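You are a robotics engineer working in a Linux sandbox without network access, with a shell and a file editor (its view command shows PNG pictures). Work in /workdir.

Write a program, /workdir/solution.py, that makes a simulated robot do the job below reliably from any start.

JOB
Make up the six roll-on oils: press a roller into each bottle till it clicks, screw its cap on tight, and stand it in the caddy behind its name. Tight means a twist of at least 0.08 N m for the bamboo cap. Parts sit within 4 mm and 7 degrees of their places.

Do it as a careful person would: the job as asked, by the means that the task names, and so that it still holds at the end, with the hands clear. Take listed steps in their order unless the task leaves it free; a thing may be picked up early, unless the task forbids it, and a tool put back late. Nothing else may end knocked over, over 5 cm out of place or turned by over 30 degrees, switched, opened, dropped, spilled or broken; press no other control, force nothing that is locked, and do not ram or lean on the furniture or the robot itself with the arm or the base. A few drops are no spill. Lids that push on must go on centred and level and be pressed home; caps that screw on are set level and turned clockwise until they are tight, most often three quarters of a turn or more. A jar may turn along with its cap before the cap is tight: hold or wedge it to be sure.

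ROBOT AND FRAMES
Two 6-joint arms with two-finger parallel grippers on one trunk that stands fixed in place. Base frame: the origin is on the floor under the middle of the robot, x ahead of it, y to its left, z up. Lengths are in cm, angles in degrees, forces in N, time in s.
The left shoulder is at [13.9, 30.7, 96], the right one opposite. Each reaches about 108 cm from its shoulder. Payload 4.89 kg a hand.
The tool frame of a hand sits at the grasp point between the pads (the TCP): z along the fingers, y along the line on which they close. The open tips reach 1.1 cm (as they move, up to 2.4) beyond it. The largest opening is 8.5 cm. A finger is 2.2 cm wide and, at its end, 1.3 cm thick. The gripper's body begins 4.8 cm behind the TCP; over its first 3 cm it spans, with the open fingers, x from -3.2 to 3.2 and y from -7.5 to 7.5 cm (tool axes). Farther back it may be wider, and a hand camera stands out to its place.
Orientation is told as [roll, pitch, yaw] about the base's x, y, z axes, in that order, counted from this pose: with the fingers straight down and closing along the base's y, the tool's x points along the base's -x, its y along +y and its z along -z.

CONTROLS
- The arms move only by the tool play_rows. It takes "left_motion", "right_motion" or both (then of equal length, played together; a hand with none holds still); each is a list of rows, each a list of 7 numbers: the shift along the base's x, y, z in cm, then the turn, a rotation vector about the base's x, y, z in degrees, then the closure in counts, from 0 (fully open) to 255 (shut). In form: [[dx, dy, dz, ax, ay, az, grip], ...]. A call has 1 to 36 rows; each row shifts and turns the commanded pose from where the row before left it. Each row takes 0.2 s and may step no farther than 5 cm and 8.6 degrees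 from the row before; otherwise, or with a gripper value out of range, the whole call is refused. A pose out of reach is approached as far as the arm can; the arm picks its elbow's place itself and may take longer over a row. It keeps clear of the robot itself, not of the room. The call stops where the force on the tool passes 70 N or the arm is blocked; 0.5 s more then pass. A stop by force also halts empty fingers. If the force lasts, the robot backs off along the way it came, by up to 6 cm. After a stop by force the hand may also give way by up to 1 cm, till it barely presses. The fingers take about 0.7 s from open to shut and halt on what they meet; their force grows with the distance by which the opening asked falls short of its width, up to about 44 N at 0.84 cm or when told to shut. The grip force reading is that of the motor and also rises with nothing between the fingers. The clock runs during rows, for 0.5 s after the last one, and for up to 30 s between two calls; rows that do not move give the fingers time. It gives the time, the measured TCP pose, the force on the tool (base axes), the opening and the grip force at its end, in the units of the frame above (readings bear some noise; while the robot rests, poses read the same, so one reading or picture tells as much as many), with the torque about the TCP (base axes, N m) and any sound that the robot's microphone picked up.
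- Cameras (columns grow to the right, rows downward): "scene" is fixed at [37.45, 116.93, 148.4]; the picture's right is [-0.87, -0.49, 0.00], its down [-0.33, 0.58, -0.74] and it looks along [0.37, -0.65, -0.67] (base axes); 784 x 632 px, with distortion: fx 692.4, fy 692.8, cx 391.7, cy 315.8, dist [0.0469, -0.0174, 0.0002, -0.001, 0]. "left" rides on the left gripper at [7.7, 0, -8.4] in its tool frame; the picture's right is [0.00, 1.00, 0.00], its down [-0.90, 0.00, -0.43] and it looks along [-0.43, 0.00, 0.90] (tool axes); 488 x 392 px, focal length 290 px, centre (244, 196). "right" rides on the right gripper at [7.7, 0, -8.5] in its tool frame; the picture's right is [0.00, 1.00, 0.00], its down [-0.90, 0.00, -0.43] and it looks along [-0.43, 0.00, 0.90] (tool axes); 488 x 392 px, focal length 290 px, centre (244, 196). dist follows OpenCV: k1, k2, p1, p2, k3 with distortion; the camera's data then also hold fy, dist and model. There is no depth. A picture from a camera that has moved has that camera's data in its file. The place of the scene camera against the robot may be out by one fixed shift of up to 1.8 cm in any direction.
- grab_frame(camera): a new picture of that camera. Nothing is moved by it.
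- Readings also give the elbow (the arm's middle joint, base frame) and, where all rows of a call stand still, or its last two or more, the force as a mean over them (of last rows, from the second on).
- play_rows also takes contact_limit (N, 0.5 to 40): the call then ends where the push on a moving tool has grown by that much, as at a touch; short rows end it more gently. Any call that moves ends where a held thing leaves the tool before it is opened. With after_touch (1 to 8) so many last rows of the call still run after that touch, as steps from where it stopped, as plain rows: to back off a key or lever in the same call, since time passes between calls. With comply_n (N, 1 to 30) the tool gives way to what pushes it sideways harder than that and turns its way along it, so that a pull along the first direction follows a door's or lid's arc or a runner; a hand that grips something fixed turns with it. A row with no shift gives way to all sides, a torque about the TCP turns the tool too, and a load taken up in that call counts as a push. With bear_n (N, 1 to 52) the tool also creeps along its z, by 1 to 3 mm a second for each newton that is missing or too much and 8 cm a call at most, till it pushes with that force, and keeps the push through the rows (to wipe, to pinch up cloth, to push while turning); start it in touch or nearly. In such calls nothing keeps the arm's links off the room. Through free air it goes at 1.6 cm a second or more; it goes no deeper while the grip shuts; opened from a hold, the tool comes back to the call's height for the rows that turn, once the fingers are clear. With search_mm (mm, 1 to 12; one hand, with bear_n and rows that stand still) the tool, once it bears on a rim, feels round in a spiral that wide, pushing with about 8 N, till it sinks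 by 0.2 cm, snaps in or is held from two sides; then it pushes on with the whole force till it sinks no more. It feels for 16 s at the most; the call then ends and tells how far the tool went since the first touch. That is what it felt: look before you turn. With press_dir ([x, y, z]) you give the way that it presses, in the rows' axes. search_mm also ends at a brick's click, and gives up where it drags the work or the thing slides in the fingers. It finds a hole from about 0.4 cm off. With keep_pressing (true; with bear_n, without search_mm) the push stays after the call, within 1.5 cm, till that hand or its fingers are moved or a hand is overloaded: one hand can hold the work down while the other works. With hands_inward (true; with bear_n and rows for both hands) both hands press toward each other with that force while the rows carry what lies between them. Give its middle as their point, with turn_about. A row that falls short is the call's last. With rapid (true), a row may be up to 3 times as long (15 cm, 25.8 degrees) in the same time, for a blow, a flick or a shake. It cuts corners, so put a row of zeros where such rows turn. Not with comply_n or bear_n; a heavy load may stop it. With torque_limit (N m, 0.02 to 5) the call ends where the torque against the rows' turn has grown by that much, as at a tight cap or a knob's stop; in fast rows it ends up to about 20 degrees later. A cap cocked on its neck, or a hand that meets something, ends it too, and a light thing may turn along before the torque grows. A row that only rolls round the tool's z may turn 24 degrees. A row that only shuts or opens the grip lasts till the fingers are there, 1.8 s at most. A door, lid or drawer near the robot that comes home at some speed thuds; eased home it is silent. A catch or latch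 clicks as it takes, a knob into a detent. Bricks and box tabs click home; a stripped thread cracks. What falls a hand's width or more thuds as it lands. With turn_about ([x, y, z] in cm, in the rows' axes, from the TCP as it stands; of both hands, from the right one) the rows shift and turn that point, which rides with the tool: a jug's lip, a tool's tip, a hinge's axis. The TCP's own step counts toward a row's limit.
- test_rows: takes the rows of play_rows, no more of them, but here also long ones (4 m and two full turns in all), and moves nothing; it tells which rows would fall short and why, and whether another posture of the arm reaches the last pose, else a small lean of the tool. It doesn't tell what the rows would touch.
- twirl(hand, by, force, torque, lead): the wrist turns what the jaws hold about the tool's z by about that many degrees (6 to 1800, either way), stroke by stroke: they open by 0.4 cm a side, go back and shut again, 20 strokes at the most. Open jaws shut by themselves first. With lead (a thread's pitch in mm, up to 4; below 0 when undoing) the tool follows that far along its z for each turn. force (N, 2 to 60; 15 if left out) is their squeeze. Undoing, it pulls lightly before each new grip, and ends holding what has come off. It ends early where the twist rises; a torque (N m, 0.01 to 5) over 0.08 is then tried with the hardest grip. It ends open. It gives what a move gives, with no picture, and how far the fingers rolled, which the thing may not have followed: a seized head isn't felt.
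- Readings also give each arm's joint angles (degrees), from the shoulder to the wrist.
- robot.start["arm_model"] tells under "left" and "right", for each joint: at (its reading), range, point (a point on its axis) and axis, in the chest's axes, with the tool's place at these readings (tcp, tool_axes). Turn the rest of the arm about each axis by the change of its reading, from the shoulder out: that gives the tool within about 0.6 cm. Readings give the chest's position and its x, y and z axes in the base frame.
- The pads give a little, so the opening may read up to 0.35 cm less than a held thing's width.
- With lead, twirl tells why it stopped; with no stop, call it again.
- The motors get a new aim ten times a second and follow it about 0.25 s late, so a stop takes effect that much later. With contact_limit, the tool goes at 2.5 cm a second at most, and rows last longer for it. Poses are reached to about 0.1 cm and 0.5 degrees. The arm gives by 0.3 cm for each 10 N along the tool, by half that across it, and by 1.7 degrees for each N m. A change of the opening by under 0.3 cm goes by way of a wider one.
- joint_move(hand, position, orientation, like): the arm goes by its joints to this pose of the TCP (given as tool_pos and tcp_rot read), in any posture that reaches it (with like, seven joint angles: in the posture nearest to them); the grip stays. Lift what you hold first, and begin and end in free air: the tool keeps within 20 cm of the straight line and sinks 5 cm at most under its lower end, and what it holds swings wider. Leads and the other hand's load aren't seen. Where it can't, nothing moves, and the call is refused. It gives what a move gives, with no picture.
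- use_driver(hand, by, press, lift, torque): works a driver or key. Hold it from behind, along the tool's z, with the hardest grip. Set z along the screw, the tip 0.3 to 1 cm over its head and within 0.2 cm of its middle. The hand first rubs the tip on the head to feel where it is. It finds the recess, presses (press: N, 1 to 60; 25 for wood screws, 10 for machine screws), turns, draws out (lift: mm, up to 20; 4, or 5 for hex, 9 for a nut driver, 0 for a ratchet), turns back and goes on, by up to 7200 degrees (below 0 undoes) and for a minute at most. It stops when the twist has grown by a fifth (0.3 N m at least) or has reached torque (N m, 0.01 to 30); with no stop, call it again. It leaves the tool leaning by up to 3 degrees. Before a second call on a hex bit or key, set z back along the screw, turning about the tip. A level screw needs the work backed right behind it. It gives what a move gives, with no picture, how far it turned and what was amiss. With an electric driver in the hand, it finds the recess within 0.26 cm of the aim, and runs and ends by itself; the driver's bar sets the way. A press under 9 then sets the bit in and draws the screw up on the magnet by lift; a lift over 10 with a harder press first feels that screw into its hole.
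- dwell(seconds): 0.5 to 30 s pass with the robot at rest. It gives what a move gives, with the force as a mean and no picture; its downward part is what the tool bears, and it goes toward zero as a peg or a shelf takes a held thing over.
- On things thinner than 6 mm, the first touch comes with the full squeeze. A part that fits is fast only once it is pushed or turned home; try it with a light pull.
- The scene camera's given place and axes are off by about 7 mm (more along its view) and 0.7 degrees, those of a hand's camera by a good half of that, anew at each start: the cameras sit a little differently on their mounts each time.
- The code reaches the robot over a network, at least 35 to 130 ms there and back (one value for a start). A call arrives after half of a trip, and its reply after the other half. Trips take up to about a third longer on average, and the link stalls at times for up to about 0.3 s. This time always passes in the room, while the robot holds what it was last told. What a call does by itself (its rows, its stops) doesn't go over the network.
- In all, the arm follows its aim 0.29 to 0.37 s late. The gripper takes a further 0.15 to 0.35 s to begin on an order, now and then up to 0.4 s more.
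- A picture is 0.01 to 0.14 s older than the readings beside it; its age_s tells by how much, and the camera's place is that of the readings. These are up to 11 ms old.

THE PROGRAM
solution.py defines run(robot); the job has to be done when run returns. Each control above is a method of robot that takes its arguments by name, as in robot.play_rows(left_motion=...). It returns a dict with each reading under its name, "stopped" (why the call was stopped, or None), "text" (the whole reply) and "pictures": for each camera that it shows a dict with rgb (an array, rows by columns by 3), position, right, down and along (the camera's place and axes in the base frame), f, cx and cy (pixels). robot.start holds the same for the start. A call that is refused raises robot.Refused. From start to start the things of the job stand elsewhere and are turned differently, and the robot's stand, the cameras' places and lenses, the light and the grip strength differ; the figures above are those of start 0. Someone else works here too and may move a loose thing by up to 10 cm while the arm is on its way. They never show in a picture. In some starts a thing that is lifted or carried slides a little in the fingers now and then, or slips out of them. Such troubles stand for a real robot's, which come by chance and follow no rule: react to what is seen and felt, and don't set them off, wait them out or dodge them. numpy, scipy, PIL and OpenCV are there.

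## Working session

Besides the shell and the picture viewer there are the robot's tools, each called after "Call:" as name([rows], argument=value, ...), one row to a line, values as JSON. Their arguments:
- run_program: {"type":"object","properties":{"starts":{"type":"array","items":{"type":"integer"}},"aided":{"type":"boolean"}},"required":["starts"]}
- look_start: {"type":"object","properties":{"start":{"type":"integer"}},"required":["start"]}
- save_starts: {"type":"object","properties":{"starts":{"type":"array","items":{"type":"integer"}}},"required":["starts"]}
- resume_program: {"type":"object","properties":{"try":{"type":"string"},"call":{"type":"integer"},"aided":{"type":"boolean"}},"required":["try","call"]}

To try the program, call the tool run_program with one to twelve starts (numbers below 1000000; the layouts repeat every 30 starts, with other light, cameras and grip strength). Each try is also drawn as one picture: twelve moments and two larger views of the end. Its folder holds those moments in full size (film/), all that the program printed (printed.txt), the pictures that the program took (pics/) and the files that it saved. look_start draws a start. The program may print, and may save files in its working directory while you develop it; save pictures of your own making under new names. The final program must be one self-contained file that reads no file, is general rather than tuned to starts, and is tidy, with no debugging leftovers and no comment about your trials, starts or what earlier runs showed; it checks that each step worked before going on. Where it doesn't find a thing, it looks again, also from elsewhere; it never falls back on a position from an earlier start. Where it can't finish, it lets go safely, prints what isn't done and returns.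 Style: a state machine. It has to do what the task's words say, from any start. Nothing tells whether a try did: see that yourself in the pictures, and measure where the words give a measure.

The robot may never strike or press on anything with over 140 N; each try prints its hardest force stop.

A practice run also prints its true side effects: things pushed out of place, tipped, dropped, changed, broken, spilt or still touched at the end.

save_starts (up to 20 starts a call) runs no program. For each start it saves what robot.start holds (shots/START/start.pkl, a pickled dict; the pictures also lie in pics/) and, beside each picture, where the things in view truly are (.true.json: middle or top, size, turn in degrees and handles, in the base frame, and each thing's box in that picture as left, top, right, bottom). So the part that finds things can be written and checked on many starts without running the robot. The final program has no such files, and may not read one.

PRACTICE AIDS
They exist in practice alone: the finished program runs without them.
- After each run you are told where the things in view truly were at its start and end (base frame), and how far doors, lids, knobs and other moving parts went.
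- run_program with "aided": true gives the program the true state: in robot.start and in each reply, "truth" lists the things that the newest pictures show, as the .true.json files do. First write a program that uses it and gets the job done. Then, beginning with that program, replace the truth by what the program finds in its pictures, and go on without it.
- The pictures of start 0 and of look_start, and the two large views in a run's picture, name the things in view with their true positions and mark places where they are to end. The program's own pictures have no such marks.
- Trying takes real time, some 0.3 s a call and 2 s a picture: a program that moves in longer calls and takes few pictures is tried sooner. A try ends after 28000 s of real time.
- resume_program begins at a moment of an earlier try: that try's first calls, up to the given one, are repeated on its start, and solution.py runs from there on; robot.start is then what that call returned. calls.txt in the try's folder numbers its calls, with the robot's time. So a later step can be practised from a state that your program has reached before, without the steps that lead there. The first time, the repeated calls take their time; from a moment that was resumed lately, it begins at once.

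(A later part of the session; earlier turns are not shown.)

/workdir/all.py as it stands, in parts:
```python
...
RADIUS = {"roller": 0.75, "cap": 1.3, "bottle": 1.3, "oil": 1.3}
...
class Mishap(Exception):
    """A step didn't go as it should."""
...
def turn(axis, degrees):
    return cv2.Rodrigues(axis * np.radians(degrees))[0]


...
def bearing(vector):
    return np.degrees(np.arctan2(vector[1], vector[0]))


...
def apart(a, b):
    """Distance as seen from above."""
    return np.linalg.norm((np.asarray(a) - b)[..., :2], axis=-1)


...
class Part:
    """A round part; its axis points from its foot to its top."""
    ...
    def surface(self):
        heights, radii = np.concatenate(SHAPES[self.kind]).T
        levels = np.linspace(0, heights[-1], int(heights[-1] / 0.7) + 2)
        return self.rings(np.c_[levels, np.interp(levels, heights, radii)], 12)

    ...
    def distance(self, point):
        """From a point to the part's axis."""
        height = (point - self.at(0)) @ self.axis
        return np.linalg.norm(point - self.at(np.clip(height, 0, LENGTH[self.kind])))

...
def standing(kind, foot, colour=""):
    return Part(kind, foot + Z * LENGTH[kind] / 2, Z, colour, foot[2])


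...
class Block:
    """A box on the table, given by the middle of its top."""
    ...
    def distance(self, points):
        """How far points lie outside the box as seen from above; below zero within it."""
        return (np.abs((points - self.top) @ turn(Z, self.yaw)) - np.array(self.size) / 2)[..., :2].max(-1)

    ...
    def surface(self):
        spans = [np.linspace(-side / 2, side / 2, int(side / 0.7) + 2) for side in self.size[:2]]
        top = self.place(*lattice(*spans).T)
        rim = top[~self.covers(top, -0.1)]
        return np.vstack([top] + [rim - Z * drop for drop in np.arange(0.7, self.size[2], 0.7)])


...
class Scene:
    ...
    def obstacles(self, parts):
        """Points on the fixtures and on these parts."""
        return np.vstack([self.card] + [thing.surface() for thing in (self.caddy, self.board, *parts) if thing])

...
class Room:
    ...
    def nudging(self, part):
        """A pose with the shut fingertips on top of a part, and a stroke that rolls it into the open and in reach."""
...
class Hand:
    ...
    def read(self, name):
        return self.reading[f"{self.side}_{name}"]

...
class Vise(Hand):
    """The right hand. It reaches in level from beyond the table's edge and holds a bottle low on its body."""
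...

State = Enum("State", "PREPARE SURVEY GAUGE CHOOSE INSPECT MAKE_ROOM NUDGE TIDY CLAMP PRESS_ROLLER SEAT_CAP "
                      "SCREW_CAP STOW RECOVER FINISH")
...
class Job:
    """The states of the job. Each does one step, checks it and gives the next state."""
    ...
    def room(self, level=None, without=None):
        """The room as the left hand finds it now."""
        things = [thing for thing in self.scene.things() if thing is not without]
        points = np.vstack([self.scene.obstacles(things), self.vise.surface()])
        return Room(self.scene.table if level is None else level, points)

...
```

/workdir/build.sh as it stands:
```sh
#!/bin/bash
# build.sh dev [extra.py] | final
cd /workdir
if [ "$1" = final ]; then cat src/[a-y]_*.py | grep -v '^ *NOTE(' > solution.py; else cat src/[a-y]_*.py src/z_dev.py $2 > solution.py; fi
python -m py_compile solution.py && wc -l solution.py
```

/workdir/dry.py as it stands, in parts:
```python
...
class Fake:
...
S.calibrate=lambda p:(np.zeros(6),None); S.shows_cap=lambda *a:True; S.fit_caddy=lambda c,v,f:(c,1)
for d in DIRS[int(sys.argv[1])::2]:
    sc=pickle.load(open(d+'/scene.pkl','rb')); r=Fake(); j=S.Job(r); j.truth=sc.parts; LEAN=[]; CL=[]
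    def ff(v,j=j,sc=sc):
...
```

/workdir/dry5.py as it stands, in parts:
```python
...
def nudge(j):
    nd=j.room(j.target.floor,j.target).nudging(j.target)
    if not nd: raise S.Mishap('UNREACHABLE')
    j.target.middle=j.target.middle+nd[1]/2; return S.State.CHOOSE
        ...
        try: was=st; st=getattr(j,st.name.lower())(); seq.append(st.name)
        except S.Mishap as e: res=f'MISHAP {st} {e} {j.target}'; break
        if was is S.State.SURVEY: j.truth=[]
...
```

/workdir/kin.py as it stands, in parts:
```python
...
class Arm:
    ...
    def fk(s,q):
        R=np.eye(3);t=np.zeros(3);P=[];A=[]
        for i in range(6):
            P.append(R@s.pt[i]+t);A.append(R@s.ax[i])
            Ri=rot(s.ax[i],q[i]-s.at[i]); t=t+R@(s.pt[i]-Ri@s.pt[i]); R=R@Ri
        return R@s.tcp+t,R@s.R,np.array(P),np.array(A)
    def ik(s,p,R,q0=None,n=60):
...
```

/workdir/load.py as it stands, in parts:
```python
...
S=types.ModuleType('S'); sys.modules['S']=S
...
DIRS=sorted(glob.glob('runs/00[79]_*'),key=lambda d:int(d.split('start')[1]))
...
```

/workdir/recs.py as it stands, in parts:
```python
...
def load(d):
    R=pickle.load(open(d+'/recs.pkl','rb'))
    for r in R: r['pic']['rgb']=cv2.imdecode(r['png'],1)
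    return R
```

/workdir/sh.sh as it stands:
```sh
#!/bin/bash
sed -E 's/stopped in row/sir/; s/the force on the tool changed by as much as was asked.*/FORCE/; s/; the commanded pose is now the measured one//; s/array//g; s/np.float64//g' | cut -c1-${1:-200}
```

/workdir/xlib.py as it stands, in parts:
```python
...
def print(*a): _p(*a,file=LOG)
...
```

```bash
cd /workdir && cat > fuzz.py <<'EOF'
# whole job, kinematic, on random layouts.  fuzz.py seed count fallen tightness
src=open('dry.py').read(); exec(src[:src.index('for d in DIRS')])
import collections
seed,count,nfall,tight=int(sys.argv[1]),int(sys.argv[2]),int(sys.argv[3]),float(sys.argv[4])
def nudge(j):
    nd=j.room(j.target.floor,j.target).nudging(j.target)
    if not nd: raise S.Mishap('UNREACHABLE')
    j.target.middle=j.target.middle+nd[1]/2; return S.State.CHOOSE
S.Job.nudge=nudge
RANGE=dict(bottle=((63,87),(34,72)),roller=((62.5,100.5),(44,98)),cap=((63,92),(8.5,44)))
SEP={'bottlebottle':4.6,'bottleroller':4.2,'bottlecap':4.8,'caproller':4.2,'rollerroller':3.4,'capcap':5.0}
for k in range(seed,seed+count):
    rng=np.random.default_rng(k)
    sc=pickle.load(open(DIRS[rng.integers(len(DIRS))]+'/scene.pkl','rb')); r=Fake(); j=S.Job(r); LEAN=[]; CL=[]
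    while True:
        sc.caddy=S.Block(np.r_[rng.uniform(87,94.5),rng.uniform(47.5,57),sc.caddy.top[2]],360+rng.uniform(-109,-75),S.CADDY_SIZE)
        if sc.board.distance(sc.caddy.surface()).min()>1 and S.KDTree(sc.card).query(sc.caddy.surface())[0].min()>2: break
    parts=[]; cardtree=S.KDTree(sc.card[:,:2])
    for kind in ('bottle','roller','cap'):
        for c in S.OILS:
            while True:
                xy=np.array([rng.uniform(*a) for a in RANGE[kind]]+[sc.table])
                if (sc.caddy.distance(xy)>(2.8 if kind=='roller' else 3.5)*tight and sc.board.distance(xy)>2.5*tight and cardtree.query(xy[:2])[0]>3 and S.apart(xy,S.ARM_BASE)<102
                    and all(S.apart(xy,p.middle)>SEP[''.join(sorted((kind,p.kind)))]*tight for p in parts)): break
            parts.append(S.standing(kind,xy,c if kind=='bottle' else ''))
    info=[]
    for i in range(nfall):
        old=parts.pop(rng.integers(len(parts)-i)); kind=old.kind
        tree=S.KDTree(sc.obstacles(parts)[:,:2])
        while True:
            tilt=135 if kind=='roller' and rng.random()<.4 else 90
            p=S.Part(kind,np.r_[old.middle[:2]+rng.normal(0,6,2),sc.table+(S.RADIUS[kind] if tilt==90 else .9)],S.turn(S.Z,rng.uniform(0,360))@S.turn(S.Y,tilt)@S.Z,old.colour,sc.table)
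            if tree.query(p.surface()[:,:2])[0].min()>.3 and 61<p.middle[0]<99 and p.middle[1]>5: break
        parts.append(p); info.append((kind,tilt,p.middle[:2].round().tolist(),round(S.bearing(p.axis))))
    j.truth=parts
    def ff(v,j=j,sc=sc):
        for k in ('table','edge','inland','card','caddy','board'): setattr(j.scene,k,getattr(sc,k))
        return True
    j.scene.find_table=j.scene.find_card=lambda f:None; j.scene.find_fixtures=ff; j.parts_are_missing=lambda:False
    st=S.State.PREPARE; seq=[]; t0=time.time(); res=''
    while st is not S.State.FINISH and len(seq)<220:
        STATE=st.name
        try: was=st; st=getattr(j,st.name.lower())(); seq.append(st.name)
        except S.Mishap as e: res=f'MISHAP {st} {e} {j.target}'; break
        if was is S.State.SURVEY: j.truth=[]
    c=collections.Counter(seq)
    print(k,len(seq),'stowed',len(j.scene.stowed),'T/M/N',c['TIDY'],c['MAKE_ROOM'],c['NUDGE'],'cpu',round(time.time()-t0),r.bad and r.why,info,res,[(p.kind,p.middle[:2].round().tolist()) for p in j.scene.parts if p.kind!='bottle'][:2] if not res else '',flush=True)
EOF
export OMP_NUM_THREADS=1 OPENBLAS_NUM_THREADS=1; (timeout 570 python fuzz.py 0 60 0 1 > o0.txt 2>&1 &  timeout 570 python fuzz.py 1000 60 0 1 > o1.txt 2>&1; wait); cat o0.txt o1.txt | wc -l; cat o0.txt o1.txt | grep -v 'stowed 6 T/M/N [01] 0 0 cpu [0-9]* 0 ' | cut -c1-260
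```

```text
103
6 90 stowed 6 T/M/N 2 0 0 cpu 15 0 []  []
11 90 stowed 6 T/M/N 2 0 0 cpu 13 0 []  []
17 90 stowed 6 T/M/N 2 0 0 cpu 11 0 []  []
20 90 stowed 6 T/M/N 2 0 0 cpu 15 0 []  []
28 90 stowed 6 T/M/N 2 0 0 cpu 15 0 []  []
29 90 stowed 6 T/M/N 2 0 0 cpu 13 0 []  []
41 90 stowed 6 T/M/N 2 0 0 cpu 14 0 []  []
48 93 stowed 6 T/M/N 3 0 0 cpu 14 0 []  []
1003 90 stowed 6 T/M/N 2 0 0 cpu 17 0 []  []
1008 90 stowed 6 T/M/N 2 0 0 cpu 12 0 []  []
1011 93 stowed 6 T/M/N 3 0 0 cpu 17 0 []  []
1016 90 stowed 6 T/M/N 2 0 0 cpu 14 0 []  []
1018 90 stowed 6 T/M/N 2 0 0 cpu 12 0 []  []
1019 90 stowed 6 T/M/N 2 0 0 cpu 14 0 []  []
1021 90 stowed 6 T/M/N 2 0 0 cpu 11 0 []  []
1022 90 stowed 6 T/M/N 2 0 0 cpu 13 0 []  []
1023 90 stowed 6 T/M/N 2 0 0 cpu 13 0 []  []
1032 90 stowed 6 T/M/N 2 0 0 cpu 18 0 []  []
1039 93 stowed 6 T/M/N 3 0 0 cpu 15 0 []  []
1042 90 stowed 6 T/M/N 2 0 0 cpu 16 0 []  []
1045 93 stowed 6 T/M/N 3 0 0 cpu 14 0 []  []
```

```bash
cd /workdir && export OMP_NUM_THREADS=1 OPENBLAS_NUM_THREADS=1; (timeout 570 python fuzz.py 2000 60 2 1 > o0.txt 2>&1 &  timeout 570 python fuzz.py 3000 60 0 0.8 > o1.txt 2>&1; wait); wc -l o0.txt o1.txt; cat o0.txt o1.txt | grep -v 'stowed 6 T/M/N [0-6] 0 0 cpu [0-9]* 0 ' | cut -c1-330
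```

```text
  33 o0.txt
  52 o1.txt
  85 total
2006 94 stowed 6 T/M/N 2 1 1 cpu 18 0 [('cap', 90, [70.0, 9.0], -75), ('bottle', 90, [68.0, 72.0], 119)]  []
2009 108 stowed 6 T/M/N 8 0 0 cpu 32 0 [('bottle', 90, [71.0, 67.0], 51), ('bottle', 90, [81.0, 37.0], -175)]  []
2012 104 stowed 6 T/M/N 4 2 2 cpu 19 0 [('bottle', 90, [73.0, 65.0], 60), ('roller', 90, [82.0, 73.0], 125)]  []
2015 100 stowed 6 T/M/N 4 1 1 cpu 20 0 [('roller', 90, [77.0, 89.0], -62), ('bottle', 90, [70.0, 66.0], 31)]  []
2017 104 stowed 6 T/M/N 4 2 2 cpu 14 0 [('cap', 90, [63.0, 16.0], 60), ('roller', 135, [85.0, 51.0], 36)]  []
2032 97 stowed 6 T/M/N 3 1 1 cpu 14 0 [('roller', 135, [82.0, 74.0], -163), ('bottle', 90, [72.0, 39.0], -49)]  []
```

```bash
cd /workdir && cat x_drop2.py > x_wrist2.py && cat >> x_wrist2.py <<'EOF'
MAX_STEPS = 190
Vise.SPAN = np.arange(33.0, 36.1)
EOF
./build.sh dev x_wrist2.py
```

```text
1633 solution.py
```

Call:
run_program(starts=[225,214,182,188,151,157,167,169], aided=true)

```text
start 225: the program ran to its end; ended at 2551 s after 1076 calls; force stops 0; side effects: none; picture: runs/025_start225/film.png
truly, at the start (base frame, cm): walnut oil caddy middle [93.1, 48.5, 75.6], turned -108.0 degrees; red roll-on bottle middle [80.7, 54.0, 77.7], turned -61.0 degrees; orange roll-on bottle middle [69.0, 62.3, 77.7], turned -121.0 degrees; yellow roll-on bottle middle [76.6, 38.3, 77.7], turned -30.0 degrees; green roll-on bottle middle [68.9, 37.6, 77.7], turned 31.0 degrees; blue roll-on bottle middle [65.4, 47.3, 77.7], turned -97.0 degrees; purple roll-on bottle middle [77.0, 61.3, 77.7], turned -93.0 degrees; roller insert middle [83.9, 72.7, 75.1], turned 173.0 degrees; bamboo cap middle [70.6, 32.1, 75.6], turned -116.0 degrees; roller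 insert middle [90.0, 83.2, 75.1], turned -177.0 degrees; bamboo cap middle [67.3, 20.2, 75.6], turned -163.0 degrees; roller insert middle [62.8, 71.6, 75.1], turned -123.0 degrees; bamboo cap middle [63.4, 29.5, 75.6], turned -61.0 degrees; roller insert middle [80.3, 66.6, 75.1], turned -94.0 degrees; bamboo cap middle [79.6, 32.3, 75.6], turned -61.0 degrees; roller insert middle [65.2, 67.5, 75.1], turned 116.0 degrees
truly, at the end (base frame, cm): walnut oil caddy middle [93.0, 48.5, 75.6], turned -107.0 degrees; red roll-on bottle middle [98.4, 61.5, 78.7], turned 110.0 degrees; orange roll-on bottle middle [96.7, 56.2, 78.7], turned -87.0 degrees; yellow roll-on bottle middle [95.0, 50.8, 78.7], turned -31.0 degrees; green roll-on bottle middle [93.4, 45.5, 78.7], turned 43.0 degrees; blue roll-on bottle middle [91.7, 40.0, 78.7], turned -75.0 degrees; purple roll-on bottle middle [90.1, 34.8, 78.7], turned 175.0 degrees; bamboo cap middle [96.7, 56.2, 82.8], turned -127.0 degrees; bamboo cap middle [90.1, 34.8, 82.8], turned -73.0 degrees; bamboo cap middle [98.4, 61.5, 82.8], turned -175.0 degrees; bamboo cap middle [95.0, 50.8, 82.8], turned 28.0 degrees; bamboo cap middle [93.4, 45.5, 82.8], turned -48.0 degrees; bamboo cap middle [91.7, 40.0, 82.8], turned 5.0 degrees; roller holder middle [75.5, 80.5, 74.9], turned -90.0 degrees
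STOW: the oil is no longer in the fingers.
PRESS_ROLLER: the roller is no longer in the fingers.
TIDY: the roller has slid in the fingers, or something is under it.
SEAT_CAP: the cap is no longer in the fingers.
6 of 6 oils are made up and stand in the caddy.

start 214: the program ran to its end; ended at 2144 s after 903 calls; force stops 0; side effects: none; picture: runs/025_start214/film.png
truly, at the start (base frame, cm): walnut oil caddy middle [93.0, 50.8, 75.6], turned -92.0 degrees; red roll-on bottle middle [80.7, 51.7, 77.7], turned -30.0 degrees; orange roll-on bottle middle [64.6, 60.9, 77.7], turned -104.0 degrees; yellow roll-on bottle middle [83.1, 46.6, 77.7], turned -60.0 degrees; green roll-on bottle middle [66.9, 48.7, 77.7], turned -91.0 degrees; blue roll-on bottle middle [69.5, 61.9, 77.7], turned -118.0 degrees; purple roll-on bottle middle [72.8, 48.1, 77.7], turned -106.0 degrees; roller insert middle [85.4, 59.5, 75.1], turned 103.0 degrees; bamboo cap middle [82.8, 37.1, 75.6], turned -71.0 degrees; roller insert middle [70.6, 53.3, 75.1], turned -150.0 degrees; bamboo cap middle [73.3, 25.2, 75.6], turned -55.0 degrees; roller insert middle [70.7, 67.9, 75.1], turned 151.0 degrees; bamboo cap middle [66.9, 20.5, 75.6], turned -76.0 degrees; roller insert middle [80.4, 93.3, 75.1], turned 3.0 degrees; bamboo cap middle [71.4, 41.6, 75.6], turned 45.0 degrees; roller insert middle [81.9, 64.9, 75.1], turned -132.0 degrees
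truly, at the end (base frame, cm): walnut oil caddy middle [92.9, 50.8, 75.6], turned -92.0 degrees; red roll-on bottle middle [94.7, 64.8, 78.7], turned -16.0 degrees; orange roll-on bottle middle [94.5, 59.2, 78.7], turned -75.0 degrees; yellow roll-on bottle middle [94.3, 53.6, 78.7], turned -19.0 degrees; green roll-on bottle middle [93.9, 47.9, 78.7], turned -103.0 degrees; blue roll-on bottle middle [93.9, 42.4, 78.7], turned -151.0 degrees; purple roll-on bottle middle [93.6, 36.8, 78.7], turned -123.0 degrees; bamboo cap middle [94.3, 53.6, 82.8], turned 15.0 degrees; bamboo cap middle [93.9, 47.9, 82.8], turned 83.0 degrees; bamboo cap middle [94.7, 64.8, 82.8], turned 44.0 degrees; bamboo cap middle [94.5, 59.2, 82.8], turned 165.0 degrees; bamboo cap middle [93.6, 36.8, 82.8], turned -31.0 degrees; bamboo cap middle [93.9, 42.4, 82.8], turned 58.0 degrees; roller holder middle [75.5, 80.5, 74.9], turned -90.0 degrees
STOW: the oil is no longer in the fingers.
PRESS_ROLLER: the roller is no longer in the fingers.
PRESS_ROLLER: the roller is no longer in the fingers.
6 of 6 oils are made up and stand in the caddy.

start 182: the program ran to its end; ended at 1889 s after 771 calls; force stops 0; side effects: none; picture: runs/025_start182/film.png
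truly, at the start (base frame, cm): walnut oil caddy middle [93.1, 49.0, 75.6], turned -106.0 degrees; red roll-on bottle middle [79.4, 56.6, 77.7], turned -61.0 degrees; orange roll-on bottle middle [66.2, 64.6, 77.7], turned 147.0 degrees; yellow roll-on bottle middle [78.4, 43.8, 77.7], turned 108.0 degrees; green roll-on bottle middle [76.6, 37.3, 77.7], turned -55.0 degrees; blue roll-on bottle middle [73.1, 65.5, 77.7], turned -98.0 degrees; purple roll-on bottle middle [78.8, 63.8, 77.7], turned -83.0 degrees; roller insert middle [86.9, 74.7, 75.1], turned -60.0 degrees; bamboo cap middle [67.3, 34.4, 75.6], turned -71.0 degrees; roller insert middle [87.8, 84.9, 75.1], turned -128.0 degrees; bamboo cap middle [66.0, 26.6, 75.6], turned -125.0 degrees; roller insert middle [69.2, 52.1, 75.1], turned -52.0 degrees; bamboo cap middle [68.6, 16.6, 75.6], turned -61.0 degrees; roller insert middle [64.4, 51.8, 75.1], turned 20.0 degrees; bamboo cap middle [75.4, 28.1, 75.6], turned -91.0 degrees; roller insert middle [92.3, 74.8, 75.1], turned -119.0 degrees
truly, at the end (base frame, cm): walnut oil caddy middle [93.0, 49.1, 75.6], turned -106.0 degrees; red roll-on bottle middle [98.0, 62.2, 78.7], turned -89.0 degrees; orange roll-on bottle middle [96.5, 56.9, 78.7], turned 4.0 degrees; yellow roll-on bottle middle [95.0, 51.5, 78.7], turned 154.0 degrees; green roll-on bottle middle [93.4, 46.2, 78.7], turned -69.0 degrees; blue roll-on bottle middle [91.8, 40.6, 78.7], turned -83.0 degrees; purple roll-on bottle middle [90.3, 35.2, 78.7], turned -114.0 degrees; bamboo cap middle [98.0, 62.2, 82.8], turned 63.0 degrees; bamboo cap middle [95.0, 51.5, 82.8], turned 10.0 degrees; bamboo cap middle [90.3, 35.2, 82.8], turned 29.0 degrees; bamboo cap middle [91.8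, 40.6, 82.8], turned 29.0 degrees; bamboo cap middle [93.4, 46.2, 82.8], turned -107.0 degrees; bamboo cap middle [96.5, 56.9, 82.8], turned -156.0 degrees; roller holder middle [75.5, 80.5, 74.9], turned -90.0 degrees
STOW: the oil is no longer in the fingers.
6 of 6 oils are made up and stand in the caddy.

start 188: the program ran to its end; ended at 2664 s after 1117 calls; force stops 0; side effects: none; picture: runs/025_start188/film.png
truly, at the start (base frame, cm): walnut oil caddy middle [91.6, 51.0, 75.6], turned -92.0 degrees; red roll-on bottle middle [77.6, 47.9, 77.7], turned 98.0 degrees; orange roll-on bottle middle [73.5, 61.1, 77.7], turned -126.0 degrees; yellow roll-on bottle middle [74.8, 41.5, 77.7], turned -55.0 degrees; green roll-on bottle middle [63.4, 47.6, 77.7], turned -65.0 degrees; blue roll-on bottle middle [72.9, 53.0, 77.7], turned -122.0 degrees; purple roll-on bottle middle [81.3, 53.6, 77.7], turned -105.0 degrees; roller insert middle [77.0, 70.3, 75.1], turned 99.0 degrees; bamboo cap middle [64.2, 37.6, 75.6], turned -138.0 degrees; roller insert middle [68.5, 62.7, 75.1], turned -138.0 degrees; bamboo cap middle [63.3, 27.3, 75.6], turned -98.0 degrees; roller insert middle [80.9, 70.7, 75.1], turned -119.0 degrees; bamboo cap middle [85.8, 30.1, 75.6], turned -111.0 degrees; roller insert middle [82.2, 62.3, 75.1], turned -3.0 degrees; bamboo cap middle [82.3, 39.0, 75.6], turned 180.0 degrees; roller insert middle [62.7, 84.2, 75.1], turned 83.0 degrees
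truly, at the end (base frame, cm): walnut oil caddy middle [91.6, 51.0, 75.6], turned -92.0 degrees; red roll-on bottle middle [93.3, 65.1, 78.7], turned 98.0 degrees; orange roll-on bottle middle [93.2, 59.3, 78.7], turned -97.0 degrees; yellow roll-on bottle middle [92.9, 53.8, 78.7], turned -64.0 degrees; green roll-on bottle middle [92.7, 48.3, 78.7], turned -18.0 degrees; blue roll-on bottle middle [92.6, 42.6, 78.7], turned 179.0 degrees; purple roll-on bottle middle [92.5, 37.0, 78.7], turned -116.0 degrees; bamboo cap middle [92.7, 48.3, 82.8], turned 12.0 degrees; bamboo cap middle [93.2, 59.3, 82.8], turned 81.0 degrees; bamboo cap middle [93.3, 65.1, 82.8], turned 23.0 degrees; bamboo cap middle [92.9, 53.8, 82.8], turned -113.0 degrees; bamboo cap middle [92.5, 37.0, 82.8], turned 107.0 degrees; bamboo cap middle [92.6, 42.6, 82.8], turned -37.0 degrees; roller holder middle [75.5, 80.5, 74.9], turned -90.0 degrees
CLAMP: the bottle is no longer in the fingers.
STOW: the oil is no longer in the fingers.
TIDY: the left fingers didn't close on the oil.
PRESS_ROLLER: the roller is no longer in the fingers.
6 of 6 oils are made up and stand in the caddy.

start 151: the program ran to its end; ended at 2753 s after 1173 calls; force stops 0; side effects: none; picture: runs/025_start151/film.png
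truly, at the start (base frame, cm): walnut oil caddy middle [93.2, 49.8, 75.6], turned -89.0 degrees; red roll-on bottle middle [83.0, 38.3, 77.7], turned -101.0 degrees; orange roll-on bottle middle [75.3, 69.3, 77.7], turned -91.0 degrees; yellow roll-on bottle middle [76.4, 43.0, 77.7], turned 74.0 degrees; green roll-on bottle middle [75.5, 35.8, 77.7], turned -84.0 degrees; blue roll-on bottle middle [73.6, 49.6, 77.7], turned -78.0 degrees; purple roll-on bottle middle [72.1, 56.0, 77.7], turned -49.0 degrees; roller insert middle [91.7, 71.8, 75.1], turned -22.0 degrees; bamboo cap middle [70.0, 39.4, 75.6], turned -72.0 degrees; roller insert middle [68.3, 60.4, 75.1], turned -44.0 degrees; bamboo cap middle [68.7, 29.7, 75.6], turned -54.0 degrees; roller insert middle [81.1, 51.2, 75.1], turned 96.0 degrees; bamboo cap middle [74.7, 13.1, 75.6], turned 104.0 degrees; roller insert middle [66.1, 87.7, 75.1], turned 47.0 degrees; bamboo cap middle [77.8, 30.3, 75.6], turned -63.0 degrees; roller insert middle [87.5, 74.2, 75.1], turned -26.0 degrees
truly, at the end (base frame, cm): walnut oil caddy middle [93.2, 49.8, 75.6], turned -89.0 degrees; red roll-on bottle middle [72.5, 24.7, 75.3], turned -30.0 degrees; orange roll-on bottle middle [94.3, 58.3, 78.7], turned -50.0 degrees; yellow roll-on bottle middle [94.3, 52.7, 78.7], turned 25.0 degrees; green roll-on bottle middle [94.4, 47.1, 78.7], turned -17.0 degrees; blue roll-on bottle middle [94.5, 41.5, 78.7], turned -138.0 degrees; purple roll-on bottle middle [94.6, 35.8, 78.7], turned -144.0 degrees; bamboo cap middle [94.5, 41.5, 82.8], turned 121.0 degrees; bamboo cap middle [94.6, 35.8, 82.8], turned 16.0 degrees; bamboo cap middle [94.4, 47.1, 82.8], turned -102.0 degrees; bamboo cap middle [94.3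, 52.7, 82.8], turned -51.0 degrees; bamboo cap middle [70.4, 21.1, 75.3], turned 150.0 degrees; bamboo cap middle [94.3, 58.3, 82.8], turned 70.0 degrees; roller holder middle [75.5, 80.5, 74.9], turned -90.0 degrees
STOW: the oil is no longer in the fingers.
TIDY: the left hand didn't turn as far as it should.
TIDY: the left hand didn't turn as far as it should.
TIDY: the left hand didn't turn as far as it should.
PRESS_ROLLER: the roller is no longer in the fingers.
TIDY: the left hand didn't turn as far as it should.
SEAT_CAP: the cap is no longer in the fingers.
TIDY: the left hand didn't get to its place.
TIDY: the left hand didn't get to its place.
TIDY: the left hand didn't get to its place.
TIDY: the left hand didn't get to its place.
Not done for the red oil: caddy.
5 of 6 oils are made up and stand in the caddy.

start 157: the program ran to its end; ended at 2155 s after 916 calls; force stops 0; side effects: none; picture: runs/025_start157/film.png
truly, at the start (base frame, cm): walnut oil caddy middle [92.4, 52.8, 75.6], turned -103.0 degrees; red roll-on bottle middle [79.7, 50.4, 77.7], turned -94.0 degrees; orange roll-on bottle middle [65.7, 62.5, 77.7], turned -126.0 degrees; yellow roll-on bottle middle [78.3, 43.9, 77.7], turned -16.0 degrees; green roll-on bottle middle [68.0, 49.4, 77.7], turned -92.0 degrees; blue roll-on bottle middle [72.7, 66.3, 77.7], turned -162.0 degrees; purple roll-on bottle middle [78.0, 61.2, 77.7], turned -52.0 degrees; roller insert middle [65.1, 68.6, 75.1], turned -172.0 degrees; bamboo cap middle [69.4, 34.4, 75.6], turned 163.0 degrees; roller insert middle [64.9, 78.9, 75.1], turned 124.0 degrees; bamboo cap middle [76.9, 37.3, 75.6], turned -56.0 degrees; roller insert middle [87.2, 86.4, 75.1], turned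 -85.0 degrees; bamboo cap middle [68.4, 20.9, 75.6], turned 159.0 degrees; roller insert middle [68.2, 88.4, 75.1], turned 143.0 degrees; bamboo cap middle [74.6, 32.1, 75.6], turned -124.0 degrees; roller insert middle [72.8, 58.8, 75.1], turned -126.0 degrees
truly, at the end (base frame, cm): walnut oil caddy middle [92.3, 52.9, 75.6], turned -103.0 degrees; red roll-on bottle middle [96.5, 66.3, 78.7], turned -94.0 degrees; orange roll-on bottle middle [95.3, 60.9, 78.7], turned -97.0 degrees; yellow roll-on bottle middle [94.1, 55.4, 78.7], turned -56.0 degrees; green roll-on bottle middle [92.8, 49.9, 78.7], turned -44.0 degrees; blue roll-on bottle middle [91.7, 44.3, 78.7], turned 81.0 degrees; purple roll-on bottle middle [90.5, 38.9, 78.7], turned -67.0 degrees; bamboo cap middle [91.7, 44.3, 82.8], turned -90.0 degrees; bamboo cap middle [90.5, 38.9, 82.8], turned -11.0 degrees; bamboo cap middle [94.1, 55.4, 82.8], turned -148.0 degrees; bamboo cap middle [92.8, 49.9, 82.8], turned 2.0 degrees; bamboo cap middle [96.5, 66.3, 82.8], turned 27.0 degrees; bamboo cap middle [95.3, 60.9, 82.8], turned -177.0 degrees; roller holder middle [75.5, 80.5, 74.9], turned -90.0 degrees
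STOW: the oil is no longer in the fingers.
CLAMP: the bottle is no longer in the fingers.
6 of 6 oils are made up and stand in the caddy.

start 167: the program ran to its end; ended at 2099 s after 887 calls; force stops 0; side effects: none; picture: runs/025_start167/film.png
truly, at the start (base frame, cm): walnut oil caddy middle [89.7, 48.0, 75.6], turned -89.0 degrees; red roll-on bottle middle [74.5, 47.9, 77.7], turned -85.0 degrees; orange roll-on bottle middle [80.7, 68.9, 77.7], turned -150.0 degrees; yellow roll-on bottle middle [79.5, 47.4, 77.7], turned -27.0 degrees; green roll-on bottle middle [69.8, 35.2, 77.7], turned -88.0 degrees; blue roll-on bottle middle [68.1, 50.9, 77.7], turned 159.0 degrees; purple roll-on bottle middle [74.1, 63.9, 77.7], turned 126.0 degrees; roller insert middle [73.8, 69.2, 75.1], turned -142.0 degrees; bamboo cap middle [74.9, 36.9, 75.6], turned -84.0 degrees; roller insert middle [75.9, 57.8, 75.1], turned 41.0 degrees; bamboo cap middle [66.0, 23.8, 75.6], turned -116.0 degrees; roller insert middle [64.7, 62.0, 75.1], turned 123.0 degrees; bamboo cap middle [71.3, 14.0, 75.6], turned -68.0 degrees; roller insert middle [100.5, 61.5, 75.1], turned 166.0 degrees; bamboo cap middle [81.9, 36.3, 75.6], turned 87.0 degrees; roller insert middle [65.6, 75.7, 75.1], turned -76.0 degrees
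truly, at the end (base frame, cm): walnut oil caddy middle [89.4, 47.9, 75.6], turned -89.0 degrees; red roll-on bottle middle [90.2, 62.0, 78.7], turned -134.0 degrees; orange roll-on bottle middle [90.4, 56.4, 78.7], turned -102.0 degrees; yellow roll-on bottle middle [90.6, 50.8, 78.7], turned -24.0 degrees; green roll-on bottle middle [90.6, 45.2, 78.7], turned -27.0 degrees; blue roll-on bottle middle [90.8, 39.5, 78.7], turned -155.0 degrees; purple roll-on bottle middle [91.0, 33.9, 78.7], turned 82.0 degrees; bamboo cap middle [90.4, 56.4, 82.8], turned 83.0 degrees; bamboo cap middle [90.6, 45.2, 82.8], turned 122.0 degrees; bamboo cap middle [90.8, 39.5, 82.8], turned 83.0 degrees; bamboo cap middle [90.6, 50.8, 82.8], turned 179.0 degrees; bamboo cap middle [90.2, 62.0, 82.8], turned -95.0 degrees; bamboo cap middle [91.0, 33.9, 82.8], turned -115.0 degrees; roller holder middle [75.5, 80.5, 74.9], turned -90.0 degrees
CLAMP: the bottle is no longer in the fingers.
STOW: the oil is no longer in the fingers.
TIDY: the oil has slid in the fingers, or something is under it.
CLAMP: the bottle is no longer in the fingers.
6 of 6 oils are made up and stand in the caddy.

start 169: the program ran to its end; ended at 2118 s after 860 calls; force stops 0; side effects: none; picture: runs/025_start169/film.png
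truly, at the start (base frame, cm): walnut oil caddy middle [90.0, 52.3, 75.6], turned -90.0 degrees; red roll-on bottle middle [77.2, 53.0, 77.7], turned -32.0 degrees; orange roll-on bottle middle [71.8, 58.2, 77.7], turned -157.0 degrees; yellow roll-on bottle middle [73.1, 48.1, 77.7], turned -84.0 degrees; green roll-on bottle middle [71.3, 39.8, 77.7], turned -87.0 degrees; blue roll-on bottle middle [65.6, 45.5, 77.7], turned -111.0 degrees; purple roll-on bottle middle [78.7, 62.1, 77.7], turned -88.0 degrees; roller insert middle [96.5, 74.6, 75.1], turned 142.0 degrees; bamboo cap middle [83.6, 25.2, 75.6], turned -121.0 degrees; roller insert middle [76.7, 58.1, 75.1], turned -21.0 degrees; bamboo cap middle [73.1, 26.5, 75.6], turned -69.0 degrees; roller insert middle [81.9, 56.7, 75.1], turned 164.0 degrees; bamboo cap middle [83.8, 9.9, 75.6], turned -100.0 degrees; roller insert middle [76.2, 66.6, 75.1], turned -19.0 degrees; bamboo cap middle [76.4, 42.0, 75.6], turned -124.0 degrees; roller insert middle [97.7, 65.5, 75.1], turned 152.0 degrees
truly, at the end (base frame, cm): walnut oil caddy middle [89.9, 52.3, 75.6], turned -90.0 degrees; red roll-on bottle middle [91.2, 66.2, 78.7], turned -33.0 degrees; orange roll-on bottle middle [91.2, 60.7, 78.7], turned -135.0 degrees; yellow roll-on bottle middle [91.1, 55.0, 78.7], turned -83.0 degrees; green roll-on bottle middle [91.2, 49.6, 78.7], turned -53.0 degrees; blue roll-on bottle middle [91.2, 44.0, 78.7], turned -65.0 degrees; purple roll-on bottle middle [91.1, 38.3, 78.7], turned 168.0 degrees; bamboo cap middle [91.1, 55.0, 82.8], turned 16.0 degrees; bamboo cap middle [91.1, 38.3, 82.8], turned -7.0 degrees; bamboo cap middle [91.2, 60.7, 82.8], turned 51.0 degrees; bamboo cap middle [91.2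, 66.2, 82.8], turned -11.0 degrees; bamboo cap middle [91.2, 44.0, 82.8], turned 29.0 degrees; bamboo cap middle [91.2, 49.6, 82.8], turned 50.0 degrees; roller holder middle [75.5, 80.5, 74.9], turned -90.0 degrees
PRESS_ROLLER: the roller is no longer in the fingers.
STOW: the oil is no longer in the fingers.
CLAMP: the bottle is no longer in the fingers.
CLAMP: the bottle is no longer in the fingers.
6 of 6 oils are made up and stand in the caddy.
```

```bash
cd /workdir; grep -n -B4 '!! MISHAP tidy' runs/025_start151/log.txt | ./sh.sh 420 | head -70; grep -E ' r [0-9]+r ' runs/025_start151/log.txt | tail -3 | cut -c1-120;  grep -c 'out of reach' runs/025*/log.txt
```

```text
179-FOUND ('oil', 'red', ([72.06, 23.91, 75.29]), 90, ('red ro', 'err', ([-0.44, -0.79, -0.01]), 'tilt', 90)) cpu 1.115
180-== tidy call 189 None ('oil', 'red', ([72.06, 23.91, 75.29]))
181-  #190 t452.6 l 27r [71.45, 23.03, 82.73] [0.1, -30.9, 38.7] F [-0.3, -0.2, 0.1] Tz -0.01 w 8.51 0.0  ['left hand out of reach, approached as far as the arm can: row 22 (row 22: the arm would meet the other arm; short by 0.1 cm and 6.0 degrees)']
182-  #191 t454.1 l 1r [71.45, 23.04, 82.72] [0.1, -30.9, 38.6] F [-1.3, -0.2, -1.5] Tz -0.01 w 3.91 0.1  
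183:!! MISHAP tidy Mishap("the left hand didn't turn as far as it should")
--
208-FOUND ('oil', 'red', ([72.06, 23.91, 75.29]), 90, ('red ro', 'err', ([-0.44, -0.79, -0.01]), 'tilt', 90)) cpu 1.149
209-== tidy call 228 None ('oil', 'red', ([72.06, 23.91, 75.29]))
210-  #229 t529.1 l 27r [71.6, 22.83, 82.8] [-0.2, -31.3, 42.1] F [-0.2, 1.7, -0.7] Tz -0.02 w 8.49 0.1  ['left hand out of reach, approached as far as the arm can: row 22 (row 22: the arm would meet the other arm; short by 0.1 cm and 3.0 degrees)']
211-  #230 t530.8 l 1r [71.6, 22.85, 82.79] [0.0, -31.4, 42.1] F [0.5, -0.4, 0.4] Tz -0.01 w 3.87 0.0  
212:!! MISHAP tidy Mishap("the left hand didn't turn as far as it should")
--
237-FOUND ('oil', 'red', ([72.06, 23.93, 75.29]), 90, ('red ro', 'err', ([-0.44, -0.77, -0.01]), 'tilt', 90)) cpu 1.084
238-== tidy call 267 None ('oil', 'red', ([72.06, 23.93, 75.29]))
239-  #268 t606.5 l 27r [71.32, 22.82, 82.72] [0.0, -30.6, 38.4] F [-0.1, 0.8, 0.5] Tz 0.0 w 8.5 0.1  ['left hand out of reach, approached as far as the arm can: row 22 (row 22: the arm would meet the other arm; short by 0.1 cm and 6.0 degrees)']
240-  #269 t608.0 l 1r [71.31, 22.82, 82.7] [0.0, -30.6, 38.5] F [0.0, 0.3, -0.9] Tz -0.01 w 3.87 0.3  
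241:!! MISHAP tidy Mishap("the left hand didn't turn as far as it should")
--
655-  #679 t1606.1 l 1r [79.49, 42.59, 81.04] [0.1, -34.9, 76.1] F [-0.5, 0.6, 0.5] Tz 0.0 w 2.79 0.1  
656-  #680 t1609.1 l 11r [79.6, 42.58, 76.75] [0.1, -34.9, 76.1] F [-0.4, -0.4, -1.4] Tz 0.01 w 2.79 0.1 {'contact_limit': 4} 
657-  #681 t1610.4 l 1r [79.6, 42.58, 76.75] [0.1, -34.9, 76.1] F [-0.1, 0.2, 0.4] Tz 0.0 w 1.5 21.6  
658-  #682 t1617.1 l 28r [81.19, 19.5, 86.19] [-0.4, 43.6, -69.0] F [-0.1, 0.7, 0.0] Tz 0.02 w 1.5 22.1  ['left hand out of reach, approached as far as the arm can: row 23 (row 23: the arm would meet the other arm; short by 1.3 cm and 8.0 degrees)']
659:!! MISHAP tidy Mishap("the left hand didn't turn as far as it should")
--
1024-== tidy call 1047 None ('oil', 'red', ([72.09, 23.93, 75.29]))
1025-  #1048 t2506.1 l 27r [71.27, 22.61, 82.25] [0.0, -34.8, 59.8] F [0.7, 0.2, -0.2] Tz 0.0 w 8.54 0.1  
1026-  #1049 t2507.7 l 1r [71.27, 22.61, 82.26] [0.0, -34.8, 59.8] F [-0.2, 0.9, 0.3] Tz -0.01 w 3.97 0.0  
1027-  #1050 t2509.4 l 13r [71.28, 22.6, 80.52] [0.0, -34.8, 59.8] F [0.0, -0.2, 0.2] Tz 0.0 w 3.97 0.1 {'contact_limit': 4} ['left hand out of reach, approached as far as the arm can: row 5 (row 5: the arm would meet the other arm; short by 0.5 cm and 0.0 degrees)']
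1028:!! MISHAP tidy Mishap("the left hand didn't get to its place")
--
1054-== tidy call 1087 None ('oil', 'red', ([72.06, 23.91, 75.29]))
1055-  #1088 t2584.6 l 27r [71.27, 22.5, 82.18] [-0.2, -34.9, 60.3] F [0.1, 0.4, -0.4] Tz -0.03 w 8.5 0.0  
1056-  #1089 t2586.1 l 1r [71.27, 22.48, 82.18] [0.0, -35.1, 60.1] F [1.5, 0.8, -0.1] Tz -0.01 w 3.93 0.0  
1057-  #1090 t2587.6 l 13r [71.34, 22.48, 80.59] [0.0, -35.1, 60.1] F [0.6, -0.3, -1.0] Tz 0.03 w 3.93 0.1 {'contact_limit': 4} ['left hand out of reach, approached as far as the arm can: row 4 (row 4: the arm would meet the other arm; short by 0.4 cm and 0.0 degrees)']
1058:!! MISHAP tidy Mishap("the left hand didn't get to its place")
--
1084-== tidy call 1127 None ('oil', 'red', ([72.06, 23.91, 75.29]))
1085-  #1128 t2662.9 l 27r [71.21, 22.55, 82.29] [-0.1, -35.1, 60.0] F [-0.6, -0.3, -0.6] Tz 0.01 w 8.49 0.0  
1086-  #1129 t2664.7 l 1r [71.21, 22.55, 82.29] [-0.2, -35.1, 60.0] F [-0.1, -0.7, -1.0] Tz 0.0 w 3.88 0.0  
1087-  #1130 t2666.4 l 14r [71.27, 22.54, 80.56] [-0.2, -35.1, 60.0] F [-0.4, 0.2, 0.2] Tz -0.04 w 3.88 0.1 {'contact_limit': 4} ['left hand out of reach, approached as far as the arm can: row 5 (row 5: the arm would meet the other arm; short by 0.5 cm and 0.0 degrees)']
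1088:!! MISHAP tidy Mishap("the left hand didn't get to its place")
--
1114-== tidy call 1167 None ('oil', 'red', ([72.09, 23.93, 75.29]))
1115-  #1168 t2741.9 l 27r [71.44, 22.59, 82.07] [0.3, -35.1, 59.5] F [-0.2, 0.1, -0.5] Tz -0.02 w 8.52 0.1  
1116-  #1169 t2743.6 l 1r [71.44, 22.59, 82.07] [0.3, -35.1, 59.5] F [-0.4, -0.4, -0.2] Tz -0.02 w 3.91 0.0  
1117-  #1170 t2745.1 l 13r [71.36, 22.49, 80.48] [0.3, -35.1, 60.0] F [-0.7, -0.2, -0.7] Tz -0.02 w 3.91 0.0 {'contact_limit': 4} ['left hand out of reach, approached as far as the arm can: row 4 (row 4: the arm would meet the other arm; short by 0.3 cm and 0.0 degrees)']
1118:!! MISHAP tidy Mishap("the left hand didn't get to its place")
  #967 t2298.0 r 1r [62.97, 32.46, 77.28] [0.3, 82.1, -150.0] F [-0.3, 0.0, 0.5] Tz -0.02 w 2.55 22.1  
  #1024 t2439.6 r 1r [62.98, 32.44, 77.28] [0.5, 82.0, -150.3] F [0.1, -0.4, 0.2] Tz -0.01 w 4.66 0.0  
  #1025 t2441.7 r 7r [54.37, 27.63, 78.72] [0.5, 82.0, -150.4] F [0.2, 0.2, -0.2] Tz 0.05 w 4.66 0.1  
runs/025_start151/log.txt:8
runs/025_start157/log.txt:0
runs/025_start167/log.txt:0
runs/025_start169/log.txt:0
runs/025_start182/log.txt:0
runs/025_start188/log.txt:8
runs/025_start214/log.txt:0
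runs/025_start225/log.txt:0
```

View /workdir/runs/025_start151/film.png

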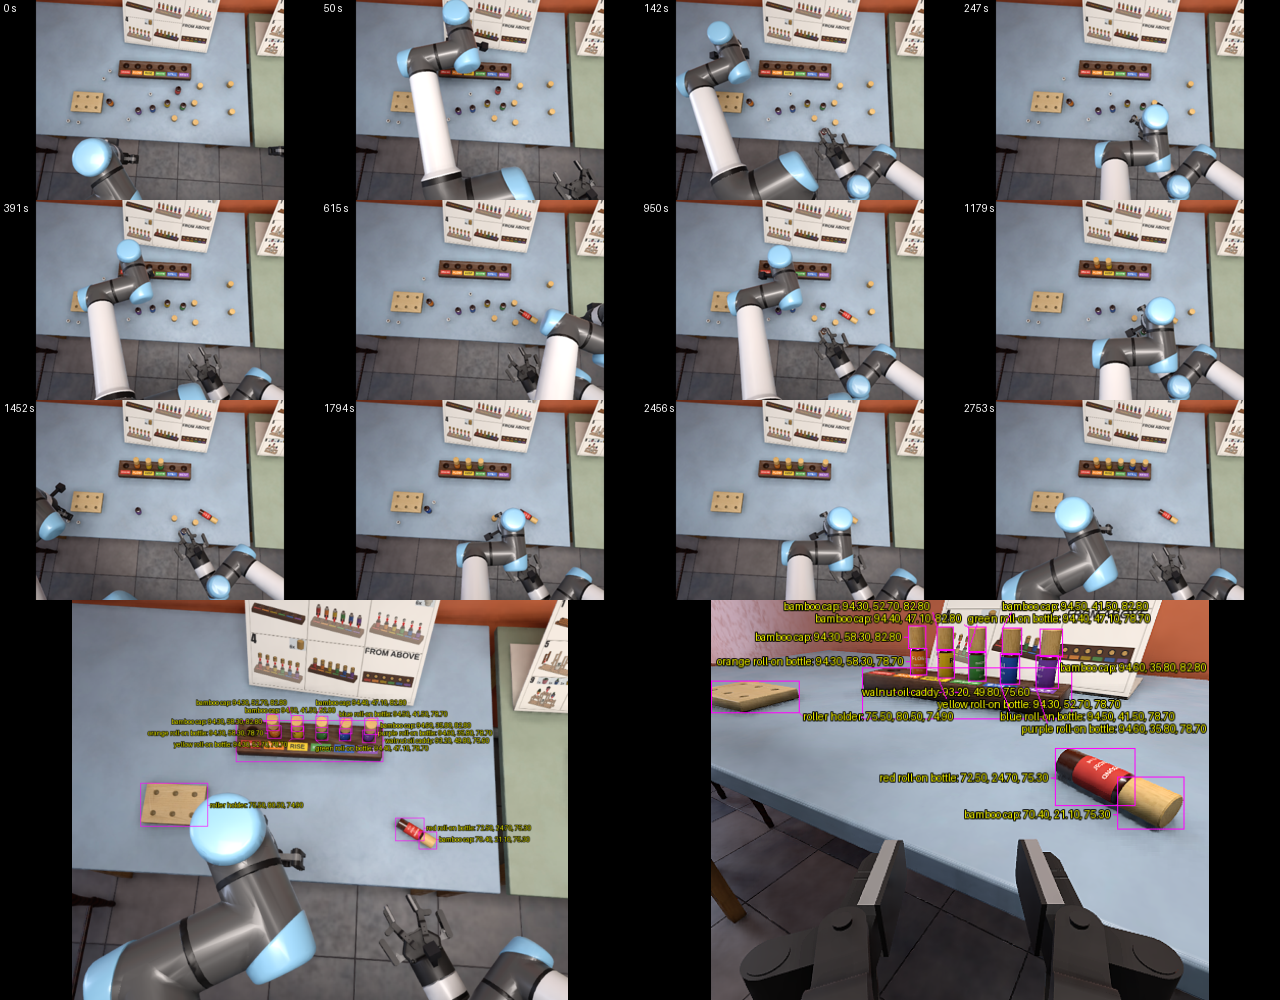

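```bash
cd /workdir && cat > _q.py <<'EOF'
import pickle, numpy as np
from kin import *
np.set_printoptions(precision=1,suppress=True,linewidth=150)
d=pickle.load(open('shots/0/start.pkl','rb'))
Rr=Arm(d['arm_model']['right'],np.array([0,0,96.]))
from load import S
for p in [(50,12,88),(50,0,82),(50,-5,82),(50,-10,82),(48,-10,80),(54.3,6,78.7),(54.3,30,78.7)]:
    q=Rr.ik(np.array(p,float),S.Vise.AXES,np.array(S.Vise.POSTURE)[Rr.idx])
    _,R,P,A=Rr.fk(q)
    print(p,q,'elbow',P[2],'W1',P[3],'W2',P[4])
EOF
python _q.py
```

```text
(50, 12, 88) [  44.86   32.67  108.44   42.84 -104.72    2.12] elbow [ 21.76 -25.32 131.78] W1 [ 39.21  -7.96 101.26] W2 [ 30.26   1.04 101.27]
(50, 0, 82) [ 31.6   32.48 126.45  60.92 -91.6    0.23] elbow [ 25.07 -29.45 131.85] W1 [ 37.08 -22.06  95.27] W2 [ 30.43 -11.24  95.27]
(50, -5, 82) [ 24.03  30.14 132.84  64.93 -84.09  -0.83] elbow [ 25.2  -32.67 132.76] W1 [ 35.69 -28.    95.27] W2 [ 30.52 -16.4   95.27]
(50, -10, 82) [ 14.86  28.25 138.59  68.56 -75.02  -2.15] elbow [ 25.25 -36.16 133.44] W1 [ 33.89 -33.87  95.26] W2 [ 30.63 -21.6   95.27]
(48, -10, 80) [ 16.    31.73 140.91  74.4  -76.15  -1.98] elbow [ 27.29 -35.16 132.15] W1 [ 32.12 -33.78  93.26] W2 [ 28.62 -21.58  93.27]
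(54.3, 6, 78.7) [ 35.42  41.94 113.48  57.39 -95.37   0.76] elbow [ 28.74 -24.97 127.62] W1 [ 42.03 -15.52  91.96] W2 [34.68 -5.17 91.97]
(54.3, 30, 78.7) [  53.65   59.38   71.58   32.24 -113.41    3.49] elbow [ 27.11 -12.13 117.65] W1 [44.66 11.72 91.95] W2 [34.44 19.25 91.95]
```

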